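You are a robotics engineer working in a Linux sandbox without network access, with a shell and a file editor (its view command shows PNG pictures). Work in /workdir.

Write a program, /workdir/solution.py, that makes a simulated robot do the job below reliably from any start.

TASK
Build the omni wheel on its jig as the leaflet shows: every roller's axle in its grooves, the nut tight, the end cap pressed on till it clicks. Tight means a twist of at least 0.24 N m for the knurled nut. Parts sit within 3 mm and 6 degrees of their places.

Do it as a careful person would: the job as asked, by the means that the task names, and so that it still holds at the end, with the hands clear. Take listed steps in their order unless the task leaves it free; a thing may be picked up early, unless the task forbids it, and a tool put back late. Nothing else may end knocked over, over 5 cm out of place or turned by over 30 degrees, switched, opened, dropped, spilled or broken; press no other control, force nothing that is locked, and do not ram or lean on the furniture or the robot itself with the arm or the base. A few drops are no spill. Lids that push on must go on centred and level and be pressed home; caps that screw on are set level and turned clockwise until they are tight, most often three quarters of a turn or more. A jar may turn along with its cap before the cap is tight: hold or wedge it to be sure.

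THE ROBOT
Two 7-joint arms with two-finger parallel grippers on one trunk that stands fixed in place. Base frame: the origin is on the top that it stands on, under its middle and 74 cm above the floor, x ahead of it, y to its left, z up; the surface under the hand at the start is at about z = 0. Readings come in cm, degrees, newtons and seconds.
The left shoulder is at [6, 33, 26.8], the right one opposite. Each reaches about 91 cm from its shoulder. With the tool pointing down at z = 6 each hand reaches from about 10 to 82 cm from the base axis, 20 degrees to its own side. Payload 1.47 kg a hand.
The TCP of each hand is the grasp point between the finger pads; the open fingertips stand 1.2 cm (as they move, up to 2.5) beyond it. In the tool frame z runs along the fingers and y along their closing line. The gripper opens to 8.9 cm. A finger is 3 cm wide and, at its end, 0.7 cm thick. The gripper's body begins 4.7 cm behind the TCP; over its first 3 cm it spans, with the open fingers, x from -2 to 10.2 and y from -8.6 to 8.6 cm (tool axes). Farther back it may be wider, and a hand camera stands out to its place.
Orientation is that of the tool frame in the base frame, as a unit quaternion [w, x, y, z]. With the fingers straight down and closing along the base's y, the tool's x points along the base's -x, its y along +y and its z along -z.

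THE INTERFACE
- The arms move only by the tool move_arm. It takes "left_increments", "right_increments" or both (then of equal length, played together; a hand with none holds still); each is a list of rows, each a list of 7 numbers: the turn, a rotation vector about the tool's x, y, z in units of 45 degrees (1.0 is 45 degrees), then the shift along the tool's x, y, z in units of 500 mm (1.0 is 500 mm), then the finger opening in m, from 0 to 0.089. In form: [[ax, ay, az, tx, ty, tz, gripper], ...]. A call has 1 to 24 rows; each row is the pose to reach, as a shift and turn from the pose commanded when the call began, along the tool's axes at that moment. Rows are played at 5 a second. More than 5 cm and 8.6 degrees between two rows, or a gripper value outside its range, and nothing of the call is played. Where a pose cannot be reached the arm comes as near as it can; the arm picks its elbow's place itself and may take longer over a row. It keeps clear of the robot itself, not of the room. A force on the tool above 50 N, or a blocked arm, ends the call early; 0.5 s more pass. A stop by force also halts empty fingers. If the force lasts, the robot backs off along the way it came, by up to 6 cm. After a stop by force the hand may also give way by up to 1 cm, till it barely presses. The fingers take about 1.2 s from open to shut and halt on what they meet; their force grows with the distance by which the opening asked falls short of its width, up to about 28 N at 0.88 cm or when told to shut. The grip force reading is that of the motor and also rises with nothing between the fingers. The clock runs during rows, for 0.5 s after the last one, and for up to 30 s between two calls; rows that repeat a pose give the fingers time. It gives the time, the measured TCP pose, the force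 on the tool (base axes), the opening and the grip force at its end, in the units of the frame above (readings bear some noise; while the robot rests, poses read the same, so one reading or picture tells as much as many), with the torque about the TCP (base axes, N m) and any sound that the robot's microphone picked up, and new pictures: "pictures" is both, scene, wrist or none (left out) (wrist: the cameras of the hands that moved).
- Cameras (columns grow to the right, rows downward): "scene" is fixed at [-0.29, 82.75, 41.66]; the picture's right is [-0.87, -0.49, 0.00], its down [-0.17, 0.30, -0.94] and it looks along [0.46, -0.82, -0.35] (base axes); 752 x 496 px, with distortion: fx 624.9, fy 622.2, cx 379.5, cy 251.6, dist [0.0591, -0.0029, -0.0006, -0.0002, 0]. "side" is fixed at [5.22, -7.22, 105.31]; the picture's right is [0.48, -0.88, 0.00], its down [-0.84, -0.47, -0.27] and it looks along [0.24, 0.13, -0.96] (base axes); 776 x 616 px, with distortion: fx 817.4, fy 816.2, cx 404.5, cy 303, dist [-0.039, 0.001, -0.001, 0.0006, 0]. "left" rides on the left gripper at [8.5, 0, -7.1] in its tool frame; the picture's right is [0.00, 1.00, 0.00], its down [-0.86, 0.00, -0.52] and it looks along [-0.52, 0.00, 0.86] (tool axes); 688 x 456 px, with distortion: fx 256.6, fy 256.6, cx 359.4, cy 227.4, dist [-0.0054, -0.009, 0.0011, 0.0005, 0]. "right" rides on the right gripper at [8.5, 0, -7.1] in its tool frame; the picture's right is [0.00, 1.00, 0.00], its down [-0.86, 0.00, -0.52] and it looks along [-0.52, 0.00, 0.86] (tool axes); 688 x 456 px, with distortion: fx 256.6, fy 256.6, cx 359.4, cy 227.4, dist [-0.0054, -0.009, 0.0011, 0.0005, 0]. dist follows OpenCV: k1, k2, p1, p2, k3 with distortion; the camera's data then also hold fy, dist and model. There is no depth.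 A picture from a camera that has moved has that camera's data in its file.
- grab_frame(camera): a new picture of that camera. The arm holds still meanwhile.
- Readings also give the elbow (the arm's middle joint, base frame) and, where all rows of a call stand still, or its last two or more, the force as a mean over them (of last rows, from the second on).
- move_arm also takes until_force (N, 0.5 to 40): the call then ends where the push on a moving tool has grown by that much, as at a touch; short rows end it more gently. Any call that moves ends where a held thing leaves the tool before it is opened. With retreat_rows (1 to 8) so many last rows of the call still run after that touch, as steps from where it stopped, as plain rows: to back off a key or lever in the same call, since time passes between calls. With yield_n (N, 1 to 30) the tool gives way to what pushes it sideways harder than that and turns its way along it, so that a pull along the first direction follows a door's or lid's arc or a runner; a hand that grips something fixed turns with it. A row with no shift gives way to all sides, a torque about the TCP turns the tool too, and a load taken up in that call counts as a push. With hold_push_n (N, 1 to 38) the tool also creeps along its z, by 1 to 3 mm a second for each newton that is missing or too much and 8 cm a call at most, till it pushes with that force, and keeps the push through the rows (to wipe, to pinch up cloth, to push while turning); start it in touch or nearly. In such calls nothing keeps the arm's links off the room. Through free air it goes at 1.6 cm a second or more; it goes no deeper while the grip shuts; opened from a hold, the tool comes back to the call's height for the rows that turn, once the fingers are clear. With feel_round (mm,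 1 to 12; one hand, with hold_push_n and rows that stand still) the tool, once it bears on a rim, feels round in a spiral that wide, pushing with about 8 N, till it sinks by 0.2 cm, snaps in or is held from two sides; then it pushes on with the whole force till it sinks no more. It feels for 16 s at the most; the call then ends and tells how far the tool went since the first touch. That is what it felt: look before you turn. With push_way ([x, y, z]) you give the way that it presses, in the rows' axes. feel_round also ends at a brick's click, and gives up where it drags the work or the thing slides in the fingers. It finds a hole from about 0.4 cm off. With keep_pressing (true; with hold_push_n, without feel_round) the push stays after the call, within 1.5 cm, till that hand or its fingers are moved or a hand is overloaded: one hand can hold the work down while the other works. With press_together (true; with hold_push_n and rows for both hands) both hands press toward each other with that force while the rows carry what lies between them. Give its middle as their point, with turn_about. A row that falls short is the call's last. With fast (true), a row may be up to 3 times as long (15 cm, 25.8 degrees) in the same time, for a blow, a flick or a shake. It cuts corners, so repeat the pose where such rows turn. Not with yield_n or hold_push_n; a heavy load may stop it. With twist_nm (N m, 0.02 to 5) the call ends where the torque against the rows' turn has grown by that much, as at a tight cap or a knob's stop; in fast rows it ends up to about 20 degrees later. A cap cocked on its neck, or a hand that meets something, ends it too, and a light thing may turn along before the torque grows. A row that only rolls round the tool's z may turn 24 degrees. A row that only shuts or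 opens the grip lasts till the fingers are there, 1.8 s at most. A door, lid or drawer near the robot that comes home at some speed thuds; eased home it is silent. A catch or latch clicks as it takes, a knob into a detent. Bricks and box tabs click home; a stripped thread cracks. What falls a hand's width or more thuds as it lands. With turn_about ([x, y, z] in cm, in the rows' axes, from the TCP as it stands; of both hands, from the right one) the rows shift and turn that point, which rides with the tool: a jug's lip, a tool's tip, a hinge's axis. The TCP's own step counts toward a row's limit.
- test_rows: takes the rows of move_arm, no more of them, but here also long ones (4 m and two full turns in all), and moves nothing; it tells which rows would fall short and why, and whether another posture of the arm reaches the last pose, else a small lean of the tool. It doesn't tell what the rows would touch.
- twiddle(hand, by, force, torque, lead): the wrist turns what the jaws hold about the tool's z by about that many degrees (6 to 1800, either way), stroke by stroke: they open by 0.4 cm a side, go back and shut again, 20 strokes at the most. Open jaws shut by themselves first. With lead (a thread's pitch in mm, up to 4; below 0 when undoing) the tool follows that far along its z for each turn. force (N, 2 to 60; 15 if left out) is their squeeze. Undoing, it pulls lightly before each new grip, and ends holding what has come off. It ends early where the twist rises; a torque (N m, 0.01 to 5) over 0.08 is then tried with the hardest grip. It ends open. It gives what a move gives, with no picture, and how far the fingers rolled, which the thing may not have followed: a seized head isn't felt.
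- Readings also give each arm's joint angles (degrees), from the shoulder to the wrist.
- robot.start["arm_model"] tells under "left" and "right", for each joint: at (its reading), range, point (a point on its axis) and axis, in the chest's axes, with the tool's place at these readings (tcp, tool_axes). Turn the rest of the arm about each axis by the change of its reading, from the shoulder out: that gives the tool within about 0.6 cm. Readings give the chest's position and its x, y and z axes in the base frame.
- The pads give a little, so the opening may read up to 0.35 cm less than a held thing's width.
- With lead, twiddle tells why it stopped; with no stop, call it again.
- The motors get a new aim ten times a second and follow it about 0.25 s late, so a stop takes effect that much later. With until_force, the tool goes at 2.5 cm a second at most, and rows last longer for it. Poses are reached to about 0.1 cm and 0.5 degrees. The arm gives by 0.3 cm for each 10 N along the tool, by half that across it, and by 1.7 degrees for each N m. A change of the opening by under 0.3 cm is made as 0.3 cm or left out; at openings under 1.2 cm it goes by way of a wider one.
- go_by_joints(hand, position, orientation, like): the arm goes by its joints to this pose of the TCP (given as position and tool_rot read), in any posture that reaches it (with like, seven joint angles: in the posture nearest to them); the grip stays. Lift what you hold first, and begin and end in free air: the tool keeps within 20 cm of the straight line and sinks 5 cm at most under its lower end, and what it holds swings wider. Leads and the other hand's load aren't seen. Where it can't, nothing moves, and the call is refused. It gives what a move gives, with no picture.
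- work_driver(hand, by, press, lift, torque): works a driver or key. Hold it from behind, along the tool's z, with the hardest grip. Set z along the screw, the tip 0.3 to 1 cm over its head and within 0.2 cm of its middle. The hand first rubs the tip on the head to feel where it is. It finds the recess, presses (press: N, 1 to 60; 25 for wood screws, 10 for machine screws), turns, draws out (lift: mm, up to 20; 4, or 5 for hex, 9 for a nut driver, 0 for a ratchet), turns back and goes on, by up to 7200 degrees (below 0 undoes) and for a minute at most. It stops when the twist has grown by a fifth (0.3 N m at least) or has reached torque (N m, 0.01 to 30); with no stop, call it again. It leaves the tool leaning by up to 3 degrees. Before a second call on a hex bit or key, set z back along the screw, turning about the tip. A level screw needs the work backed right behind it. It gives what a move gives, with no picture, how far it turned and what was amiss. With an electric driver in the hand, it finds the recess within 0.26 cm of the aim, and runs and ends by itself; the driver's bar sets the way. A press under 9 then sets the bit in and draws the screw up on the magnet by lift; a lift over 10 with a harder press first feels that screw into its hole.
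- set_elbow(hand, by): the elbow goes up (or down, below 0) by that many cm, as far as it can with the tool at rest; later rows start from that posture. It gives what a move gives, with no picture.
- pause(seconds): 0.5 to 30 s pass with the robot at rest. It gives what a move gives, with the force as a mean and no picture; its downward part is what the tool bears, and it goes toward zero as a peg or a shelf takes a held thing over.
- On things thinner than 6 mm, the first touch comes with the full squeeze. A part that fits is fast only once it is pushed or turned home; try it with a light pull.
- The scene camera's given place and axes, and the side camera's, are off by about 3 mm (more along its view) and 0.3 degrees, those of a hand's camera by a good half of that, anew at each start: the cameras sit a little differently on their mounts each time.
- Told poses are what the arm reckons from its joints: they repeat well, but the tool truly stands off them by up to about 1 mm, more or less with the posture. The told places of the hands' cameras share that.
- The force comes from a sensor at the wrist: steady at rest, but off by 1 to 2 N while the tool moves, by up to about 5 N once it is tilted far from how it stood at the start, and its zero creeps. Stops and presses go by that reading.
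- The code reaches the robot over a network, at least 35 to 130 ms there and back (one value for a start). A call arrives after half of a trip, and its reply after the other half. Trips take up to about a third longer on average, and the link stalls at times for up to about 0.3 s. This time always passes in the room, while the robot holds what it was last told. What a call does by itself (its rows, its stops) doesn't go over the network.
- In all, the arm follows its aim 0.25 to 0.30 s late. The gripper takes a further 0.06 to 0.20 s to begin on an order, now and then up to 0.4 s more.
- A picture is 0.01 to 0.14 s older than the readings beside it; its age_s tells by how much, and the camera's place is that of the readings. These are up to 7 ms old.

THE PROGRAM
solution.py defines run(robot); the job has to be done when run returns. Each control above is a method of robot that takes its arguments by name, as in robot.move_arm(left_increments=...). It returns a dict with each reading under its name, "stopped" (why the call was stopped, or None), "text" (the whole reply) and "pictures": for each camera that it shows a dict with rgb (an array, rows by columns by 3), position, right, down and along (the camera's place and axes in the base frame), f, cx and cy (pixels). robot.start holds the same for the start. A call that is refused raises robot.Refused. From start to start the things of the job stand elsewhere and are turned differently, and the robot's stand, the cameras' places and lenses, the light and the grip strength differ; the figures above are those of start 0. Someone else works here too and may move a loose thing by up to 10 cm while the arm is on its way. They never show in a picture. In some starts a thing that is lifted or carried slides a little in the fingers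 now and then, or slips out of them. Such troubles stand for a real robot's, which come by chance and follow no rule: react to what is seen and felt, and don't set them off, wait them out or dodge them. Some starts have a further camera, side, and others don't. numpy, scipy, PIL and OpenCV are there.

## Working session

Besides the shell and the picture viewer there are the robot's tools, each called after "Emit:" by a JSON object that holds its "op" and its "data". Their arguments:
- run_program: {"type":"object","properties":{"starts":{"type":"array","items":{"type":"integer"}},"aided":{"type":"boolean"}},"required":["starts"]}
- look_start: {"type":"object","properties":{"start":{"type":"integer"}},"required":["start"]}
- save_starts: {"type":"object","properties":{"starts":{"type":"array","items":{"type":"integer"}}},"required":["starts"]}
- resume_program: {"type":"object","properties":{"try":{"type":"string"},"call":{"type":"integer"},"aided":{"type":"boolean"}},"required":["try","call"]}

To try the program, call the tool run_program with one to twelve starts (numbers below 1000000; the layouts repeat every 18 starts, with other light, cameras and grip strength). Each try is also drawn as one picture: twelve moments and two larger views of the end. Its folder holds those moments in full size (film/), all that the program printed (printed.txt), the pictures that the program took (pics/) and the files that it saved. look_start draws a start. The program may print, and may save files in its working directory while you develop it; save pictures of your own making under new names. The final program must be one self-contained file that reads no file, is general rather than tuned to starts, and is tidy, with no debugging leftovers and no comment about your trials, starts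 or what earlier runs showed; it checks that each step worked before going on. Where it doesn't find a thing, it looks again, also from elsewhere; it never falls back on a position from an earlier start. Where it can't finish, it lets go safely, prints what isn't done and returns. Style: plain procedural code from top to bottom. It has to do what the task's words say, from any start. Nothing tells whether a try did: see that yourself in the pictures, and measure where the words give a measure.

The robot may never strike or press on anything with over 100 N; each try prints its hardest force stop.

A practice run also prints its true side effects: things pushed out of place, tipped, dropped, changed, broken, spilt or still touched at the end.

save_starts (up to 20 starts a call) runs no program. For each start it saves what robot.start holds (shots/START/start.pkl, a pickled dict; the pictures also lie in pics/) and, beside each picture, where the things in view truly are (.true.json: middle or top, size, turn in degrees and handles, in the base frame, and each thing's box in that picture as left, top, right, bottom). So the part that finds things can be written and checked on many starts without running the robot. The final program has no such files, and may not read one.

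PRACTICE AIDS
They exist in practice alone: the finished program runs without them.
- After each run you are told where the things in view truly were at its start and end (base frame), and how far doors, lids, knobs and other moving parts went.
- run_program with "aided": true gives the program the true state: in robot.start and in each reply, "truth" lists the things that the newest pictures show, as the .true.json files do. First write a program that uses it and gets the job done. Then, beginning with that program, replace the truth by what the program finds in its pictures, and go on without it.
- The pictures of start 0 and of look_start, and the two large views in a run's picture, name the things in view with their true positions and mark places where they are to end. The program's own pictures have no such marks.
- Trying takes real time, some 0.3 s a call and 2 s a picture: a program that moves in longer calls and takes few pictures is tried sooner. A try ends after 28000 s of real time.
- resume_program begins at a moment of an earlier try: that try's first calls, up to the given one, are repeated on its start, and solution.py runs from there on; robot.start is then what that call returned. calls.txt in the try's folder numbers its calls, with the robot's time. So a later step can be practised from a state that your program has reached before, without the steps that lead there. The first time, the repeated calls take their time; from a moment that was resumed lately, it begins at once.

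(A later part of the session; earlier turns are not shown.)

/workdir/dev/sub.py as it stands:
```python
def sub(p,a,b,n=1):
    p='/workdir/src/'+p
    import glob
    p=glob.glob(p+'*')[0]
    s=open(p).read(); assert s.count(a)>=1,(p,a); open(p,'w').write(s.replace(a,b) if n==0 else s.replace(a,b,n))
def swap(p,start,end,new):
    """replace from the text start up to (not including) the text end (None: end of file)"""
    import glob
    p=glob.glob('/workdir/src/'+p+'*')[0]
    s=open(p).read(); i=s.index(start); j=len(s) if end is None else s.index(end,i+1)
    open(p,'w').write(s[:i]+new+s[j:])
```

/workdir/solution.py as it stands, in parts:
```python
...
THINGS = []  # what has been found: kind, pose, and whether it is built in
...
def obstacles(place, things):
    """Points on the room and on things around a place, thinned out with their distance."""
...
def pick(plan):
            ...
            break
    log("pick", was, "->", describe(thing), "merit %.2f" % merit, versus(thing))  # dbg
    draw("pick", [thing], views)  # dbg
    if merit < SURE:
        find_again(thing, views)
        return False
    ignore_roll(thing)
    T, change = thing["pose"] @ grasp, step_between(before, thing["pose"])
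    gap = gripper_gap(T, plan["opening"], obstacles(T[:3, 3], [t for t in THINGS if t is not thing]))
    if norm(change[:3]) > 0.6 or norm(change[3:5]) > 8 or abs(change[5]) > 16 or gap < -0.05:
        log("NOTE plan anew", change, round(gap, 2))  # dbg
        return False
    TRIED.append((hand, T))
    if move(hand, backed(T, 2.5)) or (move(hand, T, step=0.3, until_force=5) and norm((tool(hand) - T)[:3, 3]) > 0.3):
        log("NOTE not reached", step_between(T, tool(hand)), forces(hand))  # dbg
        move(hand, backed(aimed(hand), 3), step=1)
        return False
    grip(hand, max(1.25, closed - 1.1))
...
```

```bash
cd /workdir && cat src/z_run.py && cat dev/build.sh dev/final.sh dev/hooks.py && cat dev/x_stress.py && tail -30 dev/x_leaf.py
```

```text
# ---------------------------------------------------------------- the job

ORDER = [("hub", 0), ("inner spider", 0), *[("roller", k) for k in range(4)], ("middle spider", 0),
         *[("roller", k) for k in range(4, 8)], ("outer spider", 0), ("washer", 0), ("nut", 0), ("cap", 0)]


def in_the_way(thing):
    """Whether a loose part would lie on or under the wheel, or so near to it that it could hardly be gripped."""
    wheel = finished_wheel()
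    if thing["kind"] == "hub" or apart(thing, wheel) > 17:
        return False
    if norm(skin(thing)[:, :2] - wheel["pose"][:2, 3], axis=1).min() < 6.7:
        return True
    fixed = [t for t in THINGS if t["kind"] not in GRIPS]
    with_wheel, without = [plan_grasp(thing, things, {})["cost"] for things in (fixed + [wheel], fixed)]
    log("in the way?", thing["kind"], describe(thing), round(with_wheel), round(without))  # dbg
    return with_wheel > without + 20


def take_one(things, handicap):
    """Picks up whichever of the things is easiest to get at. Gives the hand that has it, or None."""
    plans = []
    for thing in sorted(things, key=lambda t: apart(t, built()[0]) + 50 * t.get("hard", 0)):
        plans.append(plan_grasp(thing, THINGS, handicap))
        thing["hard"] = plans[-1]["cost"] > 35
        if not thing["hard"]:
            break
    plan = min(plans, key=lambda option: option["cost"])
    thing, hand = plan["thing"], plan["hand"]
    thing["tries"] = thing.get("tries", 0) + 1
    if not hand:
        tree = cKDTree(skin(thing))
        gaps = [(tree.query(skin(t))[0].min(), k) for k, t in enumerate(loose()) if t is not thing]
        if gaps and min(gaps)[0] < 2 and thing["tries"] < 3:
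            loose()[min(gaps)[1]]["in the way"] = True
        else:
            drag_out(thing)
    if not hand or not pick(plan) or (plan["poor"] and not toppled(thing) and shift_aside(hand)):
        return None
    return hand if lift_out(hand) else None


def clear_the_jig():
    """Moves the parts that are in the wheel's way to free spots of the table."""
    for _ in range(12):
        for thing in loose():
            if "in the way" not in thing:
                thing["in the way"] = in_the_way(thing)
        things = [thing for thing in loose() if thing["in the way"] and thing.get("tries", 0) < 5]
        if not things:
            break
        hand = take_one(things, {})
        if hand:
            set_down(hand)
        checkpoint("aside")  # dbg


def try_step(step):
    """One attempt to fetch a part and build it in, with the hand that can put it in if both reach it."""
    kind, slot = step
    closed, height, beyond, yaws = GRIPS[kind]
    plain = inv(pose([0, 0, height], yaws[0]) @ DOWN @ pose([0, 0, beyond - fingertip(closed)]))
    handicap = {hand: 2 * REGRIP * (turn_in_seat(hand, {"kind": kind}, plain, slot) is None) for hand in HANDS}
    hand = take_one(loose(kind), handicap)
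    if hand:
        build_in(hand, step)


def steps_left():
    return [step for step in ORDER if step not in [thing.get("step") for thing in built()]]


def build_wheel():
    attempts = dict.fromkeys(ORDER, 0)
    while steps_left():
        step = steps_left()[0]
        kind = step[0]
        checkpoint("step%d" % len(built()))  # dbg
        attempts[step] += 1
        if attempts[step] > 15:
            raise RuntimeError(f"the {kind} could not be built in")
        for thing in [thing for thing in loose(kind) if thing.get("tries", 0) > 3]:
            forget(thing)
        if len(known(kind)) < WANTED[kind] and not search(kind) and not loose(kind):
            raise RuntimeError(f"the {kind} is not to be found")
        clear_the_jig()
        if loose(kind):
            try_step(step)
        if "dropped by" in NOW:  # what fell may have hit the wheel
            check_rollers(NOW.pop("dropped by"))


def run(robot):
    NOW.update(robot=robot, reply=robot.start, heard="")
    for hand in HANDS:
        NOW[hand] = {"opening": 8.9, "offset": np.zeros(3), "thing": None}
        note_aim(hand, tool(hand))
    load_arms(robot.start)
    load_cameras(robot.start)
    try:
        survey()
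        log([(t["kind"], describe(t)) for t in THINGS])  # dbg
        build_wheel()
    except (RuntimeError, LookupError, ValueError, robot.Refused) as trouble:
        print("Stopped:", trouble)
    for hand in HANDS:
        if holds(hand):
            set_down(hand)
        park(hand)
    print("Not built in: " + ", ".join(kind for kind, _ in steps_left()) if steps_left() else "The wheel is built.")
#!/bin/bash
# build.sh [resume.pkl] [extra.py]
cd /workdir
cat src/*.py dev/hooks.py > solution.py
if [ -n "$1" ]; then echo "RESUME = '/workdir/$1'" >> solution.py; else echo "RESUME = None" >> solution.py; fi
if [ -n "$2" ]; then cat $2 >> solution.py; fi
python3 -m py_compile solution.py && wc -l solution.py
#!/bin/bash
cd /workdir
cat src/*.py | grep -v '# dbg' > solution.py
python3 -m py_compile solution.py && wc -l solution.py
# ---- dev hooks
import pickle, time, os
np.set_printoptions(precision=2, suppress=True, linewidth=220)
_LOG = open("log.txt", "w")
_N = [0]
_JOINTS = open("joints.txt", "w")
_TRUTH = [[]]
_T0 = time.time()
_NAMES = {'drive hub': 'hub', 'clamp washer': 'washer', 'knurled nut': 'nut', 'end cap': 'cap', 'roller holder': 'tray', 'washer rest': 'rest'}
_MID = {'hub': 4.53, 'inner spider': .825, 'middle spider': 1.46, 'outer spider': .44, 'washer': .2, 'nut': .7, 'cap': .8, 'roller': 0}
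def log(*a):
    print("[%d t%.0f r%.0f]" % (_N[0], NOW["reply"].get("clock", 0), time.time() - _T0), *a, file=_LOG, flush=True)
def describe(t):
    T = t["pose"]
    return "(%.2f %.2f %.2f y%.1f t%.1f)" % (*T[:3, 3], yaw_of(T), math.degrees(math.asin(np.clip(T[2, 0], -1, 1))) if t["kind"] == "roller" else math.degrees(math.acos(np.clip(T[2, 2], -1, 1))))
def versus(t):
    ts = [u for u in _TRUTH[0] if _NAMES.get(u["name"], u["name"]) == t["kind"]]
    if not ts: return ""
    c = put(t["pose"], [0, 0, _MID[t["kind"]]])
    u = min(ts, key=lambda u: norm(c - u["centre"]))
    return "| true-est %s dyaw %.1f tilt %s" % (u["centre"] - c, (u["yaw"] - yaw_of(t["pose"]) + 45) % 90 - 45, u.get("tilt"))
def forces(h):
    return "F %s M %s w %.2f" % (NOW["reply"][h + "_force"], NOW["reply"][h + "_wrist_torque"], width(h))
def draw(name, things, views):
    ims = []
    for v in views:
        pts = [project(v, put(t["pose"], visible_edges(t, v, THINGS)[0])) for t in things]
        al = np.vstack(pts + [np.zeros((0, 2))])
        if not len(al): al = np.array([[0, 0], [688, 456.]])
        lo, hi = al.min(0), al.max(0); mid = (lo + hi) / 2; s = 600 / max(130, max(hi - lo) + 30)
        A = np.array([[s, 0, 300 - s * mid[0]], [0, s, 300 - s * mid[1]]])
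        im = cv2.warpAffine((255 * (v["lens"]["rgb"][..., ::-1] / 255.) ** .65).astype(np.uint8), A, (600, 600), flags=cv2.INTER_CUBIC)
        for k, P in enumerate(pts):
            for p in P: cv2.circle(im, tuple(np.round((p * s + A[:, 2]) * 8).astype(int)), 7, (0, 255, 0) if k == 0 else (0, 255, 255), -1, 16, 3)
        cv2.putText(im, "%d %s" % (_N[0], name), (5, 20), 0, .6, (0, 0, 255), 2)
        ims.append(im)
    for k, im in enumerate(ims): cv2.imwrite("d%03d_%s%d.jpg" % (_N[0], name, k), im)
    pickle.dump({"views": [{k: v[k] for k in ("hand", "tool", "opening", "lens")} for v in views], "things": things, "state": _state(), "truth": _TRUTH[0]}, open("d%03d_%s.pkl" % (_N[0], name), "wb"))
def _state():
    return {"NOW": {k: v for k, v in NOW.items() if k not in ("robot", "reply", "heard")}, "reply": {k: v for k, v in NOW["reply"].items() if k != "pictures"}, "ARM": ARM, "MOUNT": MOUNT, "ROOM": ROOM, "THINGS": THINGS, "N": _N[0]}
def checkpoint(name):
    log("checkpoint", name)
    pickle.dump(_state(), open("c%03d.pkl" % _N[0], "wb"))
def restore():
    if not RESUME: return False
    s = pickle.load(open(RESUME, "rb")); s = s.get("state", s)
    NOW.update(s["NOW"]); ARM.update(s["ARM"]); MOUNT.update(s["MOUNT"]); ROOM.update(s["ROOM"]); THINGS[:] = s["THINGS"]; _N[0] = s["N"]
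    NOW["reply"] = s["reply"]
    for h in HANDS: NOW[h].setdefault("aim", tool(h))
    for t, step in zip(built()[1:], ORDER): t.setdefault("step", step)
    return True
def _extra(r):
    return " | ".join(l for l in r["text"].splitlines() if not l.startswith(("clock", "left_", "right_", "chest", "left joints", "right joints", "head pan")))
_call = call
def call(name, **a):
    try:
        r = _call(name, **a)
    except NOW["robot"].Refused as e:
        _N[0] += REFUSED_COUNTS
        log("      REFUSED", name, str(e)[:200])
        raise
    _N[0] += 1
    ex = _extra(r)
    if "leaflet" in ROOM:
        h = a.get("hand") or ("left" if "left_increments" in a else "right")
        gap = arm_clearance(h, joints(h)[None])[0]
        off = abs(joints(h) - a["like"]).max() if "like" in a else 0
        print(_N[0], name, h, *joints(h), "gap %.1f off %.0f" % (gap, off), "LEANT" * ("leant" in ex), file=_JOINTS, flush=True)
        if gap < 0.3 or off > 25 or "leant" in ex:
            log("      NOTE posture", name, h, joints(h), "gap %.1f" % gap, "asked", np.round(a.get("like", [])))
    if ex or r["stopped"]:
        log("      %s stopped=%s | %s" % (name, r["stopped"], ex[:500]))
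    return r
REFUSED_COUNTS = 0
def look(hand):
    r = NOW["robot"].grab_frame(camera=hand)
    _N[0] += 1
    _TRUTH[0] = r.get("truth", [])
    return make_view(hand, r["pictures"][hand])
_survey, _load_cameras = survey, load_cameras
def survey(): restore() or _survey()
def load_cameras(start): RESUME or _load_cameras(start)
_travel = travel
_RNG = []
def travel(hand, *poses):
    if NOW[hand]["thing"] and holds(hand):
        if not _RNG: _RNG.append(np.random.default_rng(int(abs(built()[0]["pose"][0, 3]) * 1e5)))
        rng = _RNG[0]
        if rng.random() < 0.14:
            park(other(hand)); lift(hand)
            here = aimed(hand); way = (above(poses[0]) - here)[:3, 3] * [1, 1, 0]
            s = rng.uniform(0, 0.9)
            if norm(way) > 1:
                move(hand, nudged(here, way * s))
                log("NOTE FORCED DROP", NOW[hand]["thing"]["kind"], tool(hand)[:3, 3])
                move(hand, nudged(aimed(hand), way / norm(way) * 8), opening=min(8.9, NOW[hand]["closed"] + 1.2), step=2.0)
                call("pause", seconds=1)
    return _travel(hand, *poses)
            set_down(hand)
        elif hand:
            return hand
    raise RuntimeError("no fetch")
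def build_wheel():
    rng = np.random.default_rng(int(abs(THINGS[3]["pose"][0, 3]) * 1000))
    for k in range(1):
        hand = fetch("hub"); thing = NOW[hand]["thing"]
        foot = ROOM["leaflet"][:3, 3]
        pts = np.vstack([skin(t)[::9, :2] for t in THINGS if t is not thing])
        ys = sorted(foot[1] + np.arange(-15, 16, 1.0), key=lambda y: -min(9, norm(pts - [foot[0] - 2, y], axis=1).min()) + rng.uniform(0, 1))
        done = False
        for y in ys[:8]:
            for yaw in rng.permutation([90, -90]):
                T = pose([foot[0] - rng.uniform(1.5, 2.3), y, 8.0], yaw + rng.uniform(-8, 8), -60, 0) @ DOWN
                if not done and travel(hand, T):
                    move(hand, T, until_force=8); done = True
        if not done:
            log("NOTE no drop"); set_down(hand); continue
        move(hand, None, 5.5, rest=4); lift(hand); call("pause", seconds=2)
        log("NOTE FORCED DROP", T[:3, 3], foot)
        check_load(hand); NOW.pop("dropped by", 0)
        log("NOTE truth", [(u["centre"], u.get("tilt")) for u in _TRUTH[0] if u["name"] == "drive hub"])
    hand = fetch("hub"); build_in(hand, ORDER[0])
    raise RuntimeError("done")

_call2 = call
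def call(name, **a):
    if time.time() - _T0 > 900: raise SystemExit
    return _call2(name, **a)
```

```bash
cd /workdir && python3 - <<'EOF'
exec(open('dev/sub.py').read())
sub('g', 'obstacles(T[:3, 3], [t for t in THINGS if t is not thing]))\n    if norm(change', 'obstacles(before[:3, 3], [t for t in THINGS if t is not thing]))\n    if norm(change')
EOF
cat > dev/x_cap.py <<'EOF'

_call2 = call
def call(name, **a):
    if time.time() - _T0 > 1500: raise SystemExit
    return _call2(name, **a)
EOF
dev/build.sh "" dev/x_cap.py; grep -n "before\[:3, 3\]" solution.py; cat src/f_survey.py src/h_place.py src/i_finish.py
```

```text
1915 solution.py
1224:    gap = gripper_gap(T, plan["opening"], obstacles(before[:3, 3], [t for t in THINGS if t is not thing]))
# ---------------------------------------------------------------- survey

WANTED = {"jig": 1, "tray": 2, "inner spider": 1, "middle spider": 1, "outer spider": 1, "roller": 8,
          "washer": 1, "nut": 1, "cap": 1, "hub": 1}
TABLE = (-3, -58), (56, 52)
OUTSKIRTS = [((-9, -68), (-1, 75)), ((-3, 50), (68, 75)), ((54, -68), (68, 52)), ((-3, -68), (56, -56))]
VIEWPOINTS = (31, 0, 26), (22, 0, 26), (28, 180, 10), (16, 0, 40)  # x, turn and lean of the hands for a row of looks
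SURE = 0.38   # agreement from which a thing counts as seen
CLEAR = 0.48  # agreement times score from which a find needs no look from elsewhere


def apart(a, b):
    return norm(a["pose"][:2, 3] - b["pose"][:2, 3])


def nearest_first(thing):
    return sorted(HANDS, key=lambda hand: norm(thing["pose"][:3, 3] - ARM[hand]["point"][0]))


def is_seen(thing, merit):
    """A toppled part has more ways to fit by chance, so it has to fit better."""
    return bool(merit > SURE + 0.11 * (thing["kind"] in LYING and toppled(thing)))


def survey_views(viewpoint, near=None):
    """Looks down on the table from a row of places: all six, or the three nearest to a given y."""
    x, yaw, pitch = viewpoint
    stations = list(zip(["left"] * 3 + ["right"] * 3, (5, 21, 37, -5, -20, -35)))
    if near is not None:
        stations = [s for s in stations if s in sorted(stations, key=lambda s: abs(s[1] - near))[:3]]
    views = []
    for hand, y in stations:
        if travel(hand, pose([x, y, 29], yaw, pitch) @ DOWN):
            if width(hand) < 8:
                grip(hand, 8.9)
            views.append(look(hand))
    return views


def measure_room(views):
    """Finds where the table ends at the wall on the right and at the leaflet's foot."""
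    table = plan_view(views, "table", 0, (15, -85), (70, 45))[..., 0]
    rows = np.flatnonzero(table[:, :int(25 / PIXEL)].mean(1) > 0.5)
    strip = cv2.blur(table, (1, int(42 / PIXEL)), borderType=cv2.BORDER_REPLICATE)[int(65 / PIXEL):int(105 / PIXEL)]
    column = np.argmax(strip.min(0) < 0.1)
    row = strip[:, min(column + 3, strip.shape[1] - 1)].argmin()
    ROOM.update(wall=-85 + PIXEL * rows[0], leaflet=pose([15 + PIXEL * column - 0.4, -20 + PIXEL * row, 0]))


def detect(kind, views, low, high, levels, fallen=False):
    """New things of a kind that the views may show in a rectangle, standing or lying at the given levels."""
    finds = []
    for lying in [False] + [True] * (fallen and kind in LYING):
        found = [thing for level in levels[::1 + lying]
                 for thing in candidates(kind, views, low, high, WANTED[kind] + 3, level, lying)]
        for thing in sorted(found, key=lambda t: -t["score"])[:WANTED[kind] + 4]:
            merit = refine(thing, views)
            log("detect", kind, describe(thing), "score %.2f merit %.2f" % (thing["score"], merit))  # dbg
            finds += [{**thing, "score": thing["score"] * merit}] * is_seen(thing, merit)
    return finds


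def accept(finds, least=CLEAR):
    """Takes the best finds for the things that are missing. Tells whether there was one."""
    before = len(THINGS)
    for thing in sorted(finds, key=lambda t: -t["score"]):
        if len(known(thing["kind"])) < WANTED[thing["kind"]] and thing["score"] > least and is_new(thing):
            log("accept", thing["kind"], describe(thing), "%.2f" % thing["score"])  # dbg
            THINGS.append(thing)
    return len(THINGS) > before


def add_rest(washer, views):
    """The wooden rest under the washer shows by its two ends."""
    yaws = range(0, 180, 5)
    ends = np.array([put(pose(washer["pose"][:3, 3], yaw), oblong(2.25, 0.55) @ np.eye(2, 3)) for yaw in yaws])
    wood = sum(sample(view["colours"]["wood"], project(view, ends)) * in_sight(view, ends) for view in views).sum(1)
    THINGS.append({"kind": "rest", "pose": pose(washer["pose"][:3, 3] * [1, 1, 0], yaws[wood.argmax()])})


def calibrate(hand, far):
    """Finds the true mount of a hand's camera from looks at the jig from all round; gives the jig's pose by it."""
    jig, near = known("jig")[0], []
    for yaw in (0, -90, 180, 90) if hand == "left" else (0, 90, 180, -90):
        T = pose(jig["pose"][:3, 3], yaw) @ pose([3, 0, 14]) @ DOWN
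        if travel(hand, T) and not move(hand, T):
            near.append(look(hand))
    views, marks = near + [view for view in far if view["hand"] == hand], [dict(thing) for thing in THINGS]
    for error in (0.45, 0.25, 0.12):
        fit([[t] for t in marks], views, [0.4, 0.4, 0, 0, 0, 3], error=error, mount_too=True)
        marks[1:] = [t for t in marks[1:] if error > 0.4 or agreement(t, views) > 0.3]
    log("calibrate", hand, len(near), step_between(NOW[hand]["told mount"], MOUNT[hand], MOUNT[hand][:3, :3]).round(3),  # dbg
        [(describe(t), round(agreement(t, near), 2)) for t in marks])  # dbg
    return marks[0]["pose"]


def survey():
    """Finds the room, the jig and the parts, and brings both hands and their cameras into one frame."""
    ROOM.update(wall=-53.0, leaflet=pose([43, 0, 0]))  # narrow bounds for the arms until the room is measured
    views = []
    for viewpoint in VIEWPOINTS:
        views += survey_views(viewpoint)
        measure_room(views)
        found = [(refine(jig, views), jig) for jig in candidates("jig", views, *TABLE, 2)]
        log("jig", [(round(m, 2), describe(t)) for m, t in found])  # dbg
        if found and max(merit for merit, _ in found) > SURE:
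            break
    else:
        raise RuntimeError("the jig is not to be found")
    THINGS.append(max(found, key=lambda find: find[0])[1])
    for kind in ("inner spider", "middle spider", "outer spider"):
        THINGS.extend(candidates(kind, views, *TABLE, 1))
    jigs = [calibrate(hand, views) for hand in HANDS]
    for hand, jig in zip(HANDS, jigs):
        NOW[hand]["offset"] = (np.mean(jigs, 0) - jig)[:3, 3]
        note_aim(hand, nudged(aimed(hand), NOW[hand]["offset"]))
    for view in views:
        view["tool"] = nudged(view["tool"], NOW[view["hand"]]["offset"])
    THINGS[:] = [{"kind": "jig", "pose": nudged(jigs[0], step_between(*jigs) / 2), "built": True}]
    for kind in list(WANTED)[1:]:
        accept(detect(kind, views, *TABLE, [1.0 * (kind == "washer")]))
    for washer in known("washer"):
        add_rest(washer, views)
    for kind in GRIPS:
        if len(known(kind)) < WANTED[kind]:
            search(kind)


def close_views(thing):
    """Two looks at a thing from just over it."""
    for hand, yaw in itertools.product(nearest_first(thing), (0, 90, -90)):
        if travel(hand, pose([*skin(thing).mean(0)[:2], HIGH], yaw) @ DOWN):
            return [look(hand)] + side_look(hand)
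    return []


def search(kind, near=None):
    """Looks for the missing things of a kind on the table and on the wheel: from near a place, then from all sides."""
    middle, top, doubtful = built()[0]["pose"][:2, 3], max(skin(thing)[:, 2].max() for thing in built()), []
    areas = [(*TABLE, [0, 1.0]), (middle - 8, middle + 8, [*np.arange(0.8, top, 0.9)])]
    for viewpoint, y in [(VIEWPOINTS[0], near)] * (near is not None) + [(point, None) for point in VIEWPOINTS]:
        views = survey_views(viewpoint, y)
        draw("search", [], views)  # dbg
        for area in (areas + [(*strip, [0]) for strip in OUTSKIRTS if y is None]) if views else []:
            doubtful += detect(kind, views, *area, fallen=True)
            if accept(doubtful):
                return True
    while doubtful:
        find = max(doubtful, key=lambda t: t["score"])
        views, doubtful = close_views(find), [t for t in doubtful if apart(t, find) > 3]
        if views and is_seen(find, refine(find, views)) and accept([find], 0):
            return True
    return False


# ---------------------------------------------------------------- building in

STUD_TOP = 11.87
# Height of each part when built in, height above that at which it first meets the wheel, and at which it is let go.
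STACK = {"hub": (2.8, 1.35, 0), "inner spider": (3.4, 5.29, 1.3), "middle spider": (5.07, 3.62, 0),
         "outer spider": (8.0, 0.69, 0), "washer": (8.9, 2.97, 0.4), "nut": (9.3, 2.57, 1.4), "cap": (11.0, 0.87, 0),
         "roller": (None, 1.1, 0)}


def seat(kind, slot):
    """Where a part belongs, from the jig and the parts built in so far."""
    if kind == "roller":
        spider_kind, turn, axle = ("inner spider", 0, 1.45) if slot < 4 else ("middle spider", 45, 2.72)
        return built(spider_kind)[0]["pose"] @ pose(yaw=turn + 90 * slot) @ pose([SEAT, 0, axle], 90)
    return pose([*built()[0]["pose"][:2, 3], STACK[kind][0]], yaw_of(top_layer()[0]["pose"]))


def top_layer():
    """The uppermost of jig, hub and spiders, and what lies on it."""
    parts = built()
    return parts[max(i for i, t in enumerate(parts) if t["kind"] in ("jig", "hub") or "spider" in t["kind"]):]


def check_wheel(views):
    """Measures where the wheel stands as seen from this posture of the arm; hub and spiders have some play."""
    before = [built()[0]["pose"], top_layer()[0]["pose"]]  # dbg
    for _ in range(1 + bool(built("washer"))):  # turning the nut takes the wheel along
        fit([built()], views, [0.1, 0.1, 0, 0, 0, 0], THINGS, error=0.2)
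        if built("hub"):
            fit([built()[1:]], views, [0, 0, 0, 0, 0, 1.5], THINGS, error=0.3)
    if built("inner spider") and not built("outer spider"):
        fit([top_layer()], views, [0.04, 0.04, 0, 0, 0, 1], THINGS, error=0.15)
    log("  wheel", step_between(before[0], built()[0]["pose"])[[0, 1, 5]], "top", step_between(before[1], top_layer()[0]["pose"])[[0, 1, 5]], versus(top_layer()[0]))  # dbg


def downward(hand):
    return (tool(hand)[:3, :3].T @ [0, 0, -1]).tolist()


def push(hand, force=6):
    move(hand, None, rest=7, hold_push_n=force, push_way=downward(hand))


def wiggle(hand):
    """Turns and shifts the held part a very little to and fro while it presses down."""
    axes, rows = tool(hand)[:3, :3], []
    for phase in np.radians(np.arange(0, 1080, 45)):
        size = min(1, phase / 3, (6 * np.pi - 0.78 - phase) / 3)
        turn = np.array([0, 0, 1.6 * size * math.sin(phase * 2 / 3)])
        shift = 0.1 * size * np.array([math.cos(phase), math.sin(phase), 0])
        rows.append([*(turn @ axes / 45), *(shift @ axes / 50), NOW[hand]["opening"] / 100])
    call("move_arm", **{hand + "_increments": np.array(rows).tolist()}, hold_push_n=5, push_way=downward(hand))
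    note_aim(hand, tool(hand))


def feel(hand, force=8):
    move(hand, None, rest=3, hold_push_n=force, feel_round=3, push_way=downward(hand))


def load_height(hand):
    return (tool(hand) @ NOW[hand]["held"])[2, 3]


def lower_in(hand, entry, bottom, margin):
    """Lowers the held part, which meets the wheel at the entry height, to the bottom, freeing it where it catches."""
    remedies = [feel, push] * 2 if NOW[hand]["thing"]["kind"] in ("nut", "washer") else [push, wiggle, feel] * 2
    for _ in range(12):
        height = load_height(hand)
        slow = height > entry - 0.3 or height < bottom + 1.5
        goal = bottom - 0.15 if height < bottom + 1.8 else entry - 0.6 if slow else bottom + 1.2
        step, force = (0.08, 4) if slow else (0.25, 6)
        stopped = move(hand, raised(aimed(hand), goal - height), step=step, until_force=force)
        log("  lowered to %.2f" % (load_height(hand) - bottom), bool(stopped), forces(hand))  # dbg
        if stopped and load_height(hand) > bottom + margin and holds(hand):
            view = look(hand)
            check_grip(hand, view)
            draw("caught", [NOW[hand]["thing"]] + built(), [view])  # dbg
        if load_height(hand) < bottom + margin or not holds(hand) or (stopped and not remedies):
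            break
        if stopped:
            name = remedies[0].__name__  # dbg
            remedies.pop(0)(hand)
            log("  %s to %.2f" % (name, load_height(hand) - bottom), forces(hand))  # dbg
    return holds(hand) and load_height(hand) < bottom + margin


def turn_in_seat(hand, thing, held, slot):
    """How a part held thus is best turned in its seat, or None if the hand can't put it in."""
    kind = thing["kind"]
    cost, gap, turn = best_turn(hand, thing, held, seat(kind, slot), (24, 32) if slot < 4 else (14, 22), STACK[kind][2])
    log("  turn in seat", hand, kind, slot, "cost %.0f gap %.2f" % (cost, gap))  # dbg
    if kind == "roller":
        firm = abs(held[0, 3]) < 1.1 and held[2, 3] < fingertip(GRIPS[kind][0]) - 0.08
        return turn if cost < 200 and firm and abs(held[1, 0]) < 0.5 and gap > -0.05 else None
    return turn if cost < 200 and -held[2, 2] > 0.99 else None


def line_up(hand, slot):
    """Brings the held part just over its seat, correcting by sight on the way. Gives its turn in the seat, or None."""
    thing = NOW[hand]["thing"]
    kind = thing["kind"]
    bottom, entry, _ = STACK[kind]

    def aim(height):
        return raised(seat(kind, slot) @ turn @ inv(NOW[hand]["held"]), height)

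    turn = turn_in_seat(hand, thing, NOW[hand]["held"], slot)
    if turn is None or not travel(hand, aim(0)):
        return None
    clear = entry + 3.5 if kind in ("roller", "hub") else STUD_TOP + 1.5 - bottom
    for height in (clear, entry + 0.6):
        if not holds(hand) or move(hand, aim(height), step=2 if height == clear else 0.5, until_force=8):
            return None
        view = look(hand)
        merit = check_grip(hand, view)
        check_wheel([view])
        draw("insert", [thing] + built(), [view])  # dbg
        if merit < SURE:
            return None
        move(hand, aim(height))
    move(hand, aim(entry + 0.3))
    log("  miss", step_between(tool(hand), aim(entry + 0.3)))  # dbg
    return turn


def miss_from_seat(thing, target, views):
    """Fits a part at or somewhat over its seat: how far it is off, and how well the views agree."""
    axes, trials = pose(yaw=yaw_of(target))[:3, :3], []
    for height in (0, 0.4, 0.8, 1.2):
        trial = {**thing, "pose": raised(target, height)}
        if thing["kind"] == "nut":
            trial["pose"] = max([trial["pose"] @ pose(yaw=yaw) for yaw in range(0, 30, 6)],
                                key=lambda T: agreement({**thing, "pose": T}, views, built()))
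        others = [t for t in THINGS if t is not thing]
        fit([[trial]], views, [0.2, 0.2, 0.3, 0 if thing["kind"] == "roller" else 2, 2, 3], others, axes, 0.2)
        trials.append((agreement(trial, views, others) - 0.05 * (height > 0), trial["pose"]))
    merit, thing["pose"] = max(trials, key=lambda t: t[0])
    return step_between(target, thing["pose"], axes), merit


def check_seat(thing, target, views):
    """Looks whether a part that has been let go lies in its seat; if not, it counts as loose where it is seen."""
    miss, merit = miss_from_seat(thing, target, views)
    log("  placed", miss, "merit %.2f" % merit, versus(thing))  # dbg
    draw("placed", [thing] + built(), views)  # dbg
    x, y, z, roll, pitch, yaw = abs(miss)
    if thing["kind"] == "roller":
        seated = x < 0.45 and y + 2.7 * math.radians(yaw) < 0.24 and z < 0.25 and pitch < 6
    else:
        seated = max(x, y, z) < 0.27 and max(roll, pitch) < (3 if "spider" in thing["kind"] else 6)
    forget(thing)
    if merit > SURE:
        T = nudged(target, [0, 0, 0, 0, 0, miss[5] * (thing["kind"] != "roller")]) if seated else thing["pose"]
        THINGS.append({"kind": thing["kind"], "pose": T, "built": seated, "step": thing["step"]})
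    log("NOTE not seated") if not (seated and merit > SURE) else None  # dbg
    return seated and merit > SURE


def look_at_wheel(hand):
    views = [look(hand)] + side_look(hand)
    check_wheel(views)
    return views


def check_rollers(hand):
    """Looks again at the rollers of the top layer, one of which may have left its grooves."""
    for thing in top_layer()[1:]:
        T = pose(seat(*thing["step"])[:3, 3], yaw_of(seat(*thing["step"])) + 90) @ pose([0, 0, 9]) @ DOWN
        if thing["kind"] == "roller" and any(travel(hand, T @ pose(yaw=turn)) and not move(hand, T @ pose(yaw=turn))
                                             for turn in (0, 90, -90, 180)):
            views = look_at_wheel(hand)
            check_seat(thing, seat(*thing["step"]), views)


def meets_thread(hand):
    """Lowers the nut on till it sits on the thread; the wrong way up it slides past it."""
    stopped = move(hand, raised(aimed(hand), -0.8), step=0.08, until_force=3)
    log("  thread at %.2f" % (load_height(hand) - STACK["nut"][0]), bool(stopped), forces(hand))  # dbg
    return bool(stopped) and holds(hand)


def at_nut(hand):
    return pose([*seat("nut", 0)[:2, 3], 9.9 + fingertip(3.2)], yaw_of(aimed(hand) @ DOWN)) @ DOWN


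def onto_nut(hand):
    T = at_nut(hand)
    move(hand, raised(T, max(0, aimed(hand)[2, 3] - T[2, 3])))
    move(hand, T, step=0.3, until_force=6)


def off_nut(hand):
    """Lets go of the nut and gives views of the wheel."""
    grip(hand, 4.8)
    move(hand, raised(at_nut(hand), 5))
    return look_at_wheel(hand)


def square_up(hand, views):
    """Tightening takes up the hub's play on the jig. Turns the whole wheel back, too lightly to loosen the nut."""
    for _ in range(3):
        askew = (yaw_of(top_layer()[0]["pose"]) - yaw_of(built()[0]["pose"]) + 45) % 90 - 45
        log("  askew %.1f" % askew, versus(top_layer()[0]))  # dbg
        if askew > -1.5:
            break
        onto_nut(hand)
        grip(hand, 2.8)
        move(hand, nudged(aimed(hand), [0, 0, 0, 0, 0, min(6, -askew)]), turn=0.4, twist_nm=0.08)
        log("  turned back", NOW["reply"]["stopped"], forces(hand), NOW["reply"][hand + "_gripper_force"])  # dbg
        views = off_nut(hand)
    return views


def screw_down(hand, thing):
    """Runs the nut, which has been started on the stud, down and tightens it. Tells whether it is seen to be down."""
    grip(hand, 4.8)
    NOW[hand]["thing"] = None
    for attempt in range(3):
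        onto_nut(hand)
        for turn in [-360] * (attempt > 0) + [900] * 5:
            stopped = call("twiddle", hand=hand, by=turn, force=15, torque=0.35 if turn > 0 else 0.8,
                           lead=math.copysign(1.5, turn))["stopped"]
            note_aim(hand, tool(hand))
            log("  twiddled", turn, stopped, forces(hand))  # dbg
            if stopped and turn > 0:
                break
        views = off_nut(hand)
        miss, merit = miss_from_seat(thing, seat("nut", 0), views)
        log("  nut", miss, "merit %.2f" % merit, versus(thing))  # dbg
        log("  truth", [(u["name"], u["yaw"]) for u in _TRUTH[0] if u["name"] in ("knurled nut", "drive hub")])  # dbg
        if merit < SURE or norm(miss[:2]) > 0.5:
            forget(thing)
            return False
        if "rose to the torque" in str(stopped) and miss[2] < 0.27:
            views = square_up(hand, views)
            log("  truth", [(u["name"], u["yaw"]) for u in _TRUTH[0] if u["name"] in ("knurled nut", "drive hub")])  # dbg
            return check_seat(thing, seat("nut", 0), views)
    raise RuntimeError("the nut is on the stud but doesn't run down tight")


def press_on(hand):
    """Presses the held cap onto the stud till it clicks."""
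    NOW["heard"] = ""
    move(hand, raised(aimed(hand), -1.0), step=0.08, until_force=3)
    for press, force in ((feel, 14), (push, 20), (feel, 26)):
        if holds(hand) and not clicked():
            press(hand, force)
            log("  pressed", force, "%.2f" % (load_height(hand) - STACK["cap"][0]), forces(hand))  # dbg
    return clicked()


def clicked():
    return "snap" in NOW["heard"] or "click" in NOW["heard"]


def build_in(hand, step):
    """Puts the held part into the wheel; if it won't go in, puts it down on the table."""
    thing, (kind, slot) = NOW[hand]["thing"], step
    _, entry, release = STACK[kind]
    thing["step"], stuck = step, 0
    for _ in range(3):
        turn = line_up(hand, slot)
        if turn is None:
            break
        checkpoint("over_" + kind) if kind in ("nut", "cap") else None  # dbg
        target = seat(kind, slot) @ turn
        if kind == "cap":
            home = press_on(hand)
        else:
            home = lower_in(hand, target[2, 3] + entry, target[2, 3] + release, 0.5 if kind == "hub" else 0.24)
        if home and (kind != "nut" or meets_thread(hand)):
            thing["pose"] = target
            if kind == "nut":
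                return screw_down(hand, thing)
            let_go(hand)
            views = look_at_wheel(hand)
            return check_seat(thing, seat(kind, slot) @ turn, views)
        stuck += 1
        move(hand, raised(aimed(hand), 4), step=0.4)
    lift(hand)
    if check_load(hand):
        set_down(hand)
        if stuck > 2 and kind in ("nut", "cap"):  # it must be upside down
            thing["pose"] = thing["pose"] @ pose([0, 0, shape(kind)["high"][2] - 0.1], roll=180)
    if stuck > 1 and "spider" in kind:
        check_rollers(hand)
    return False
```

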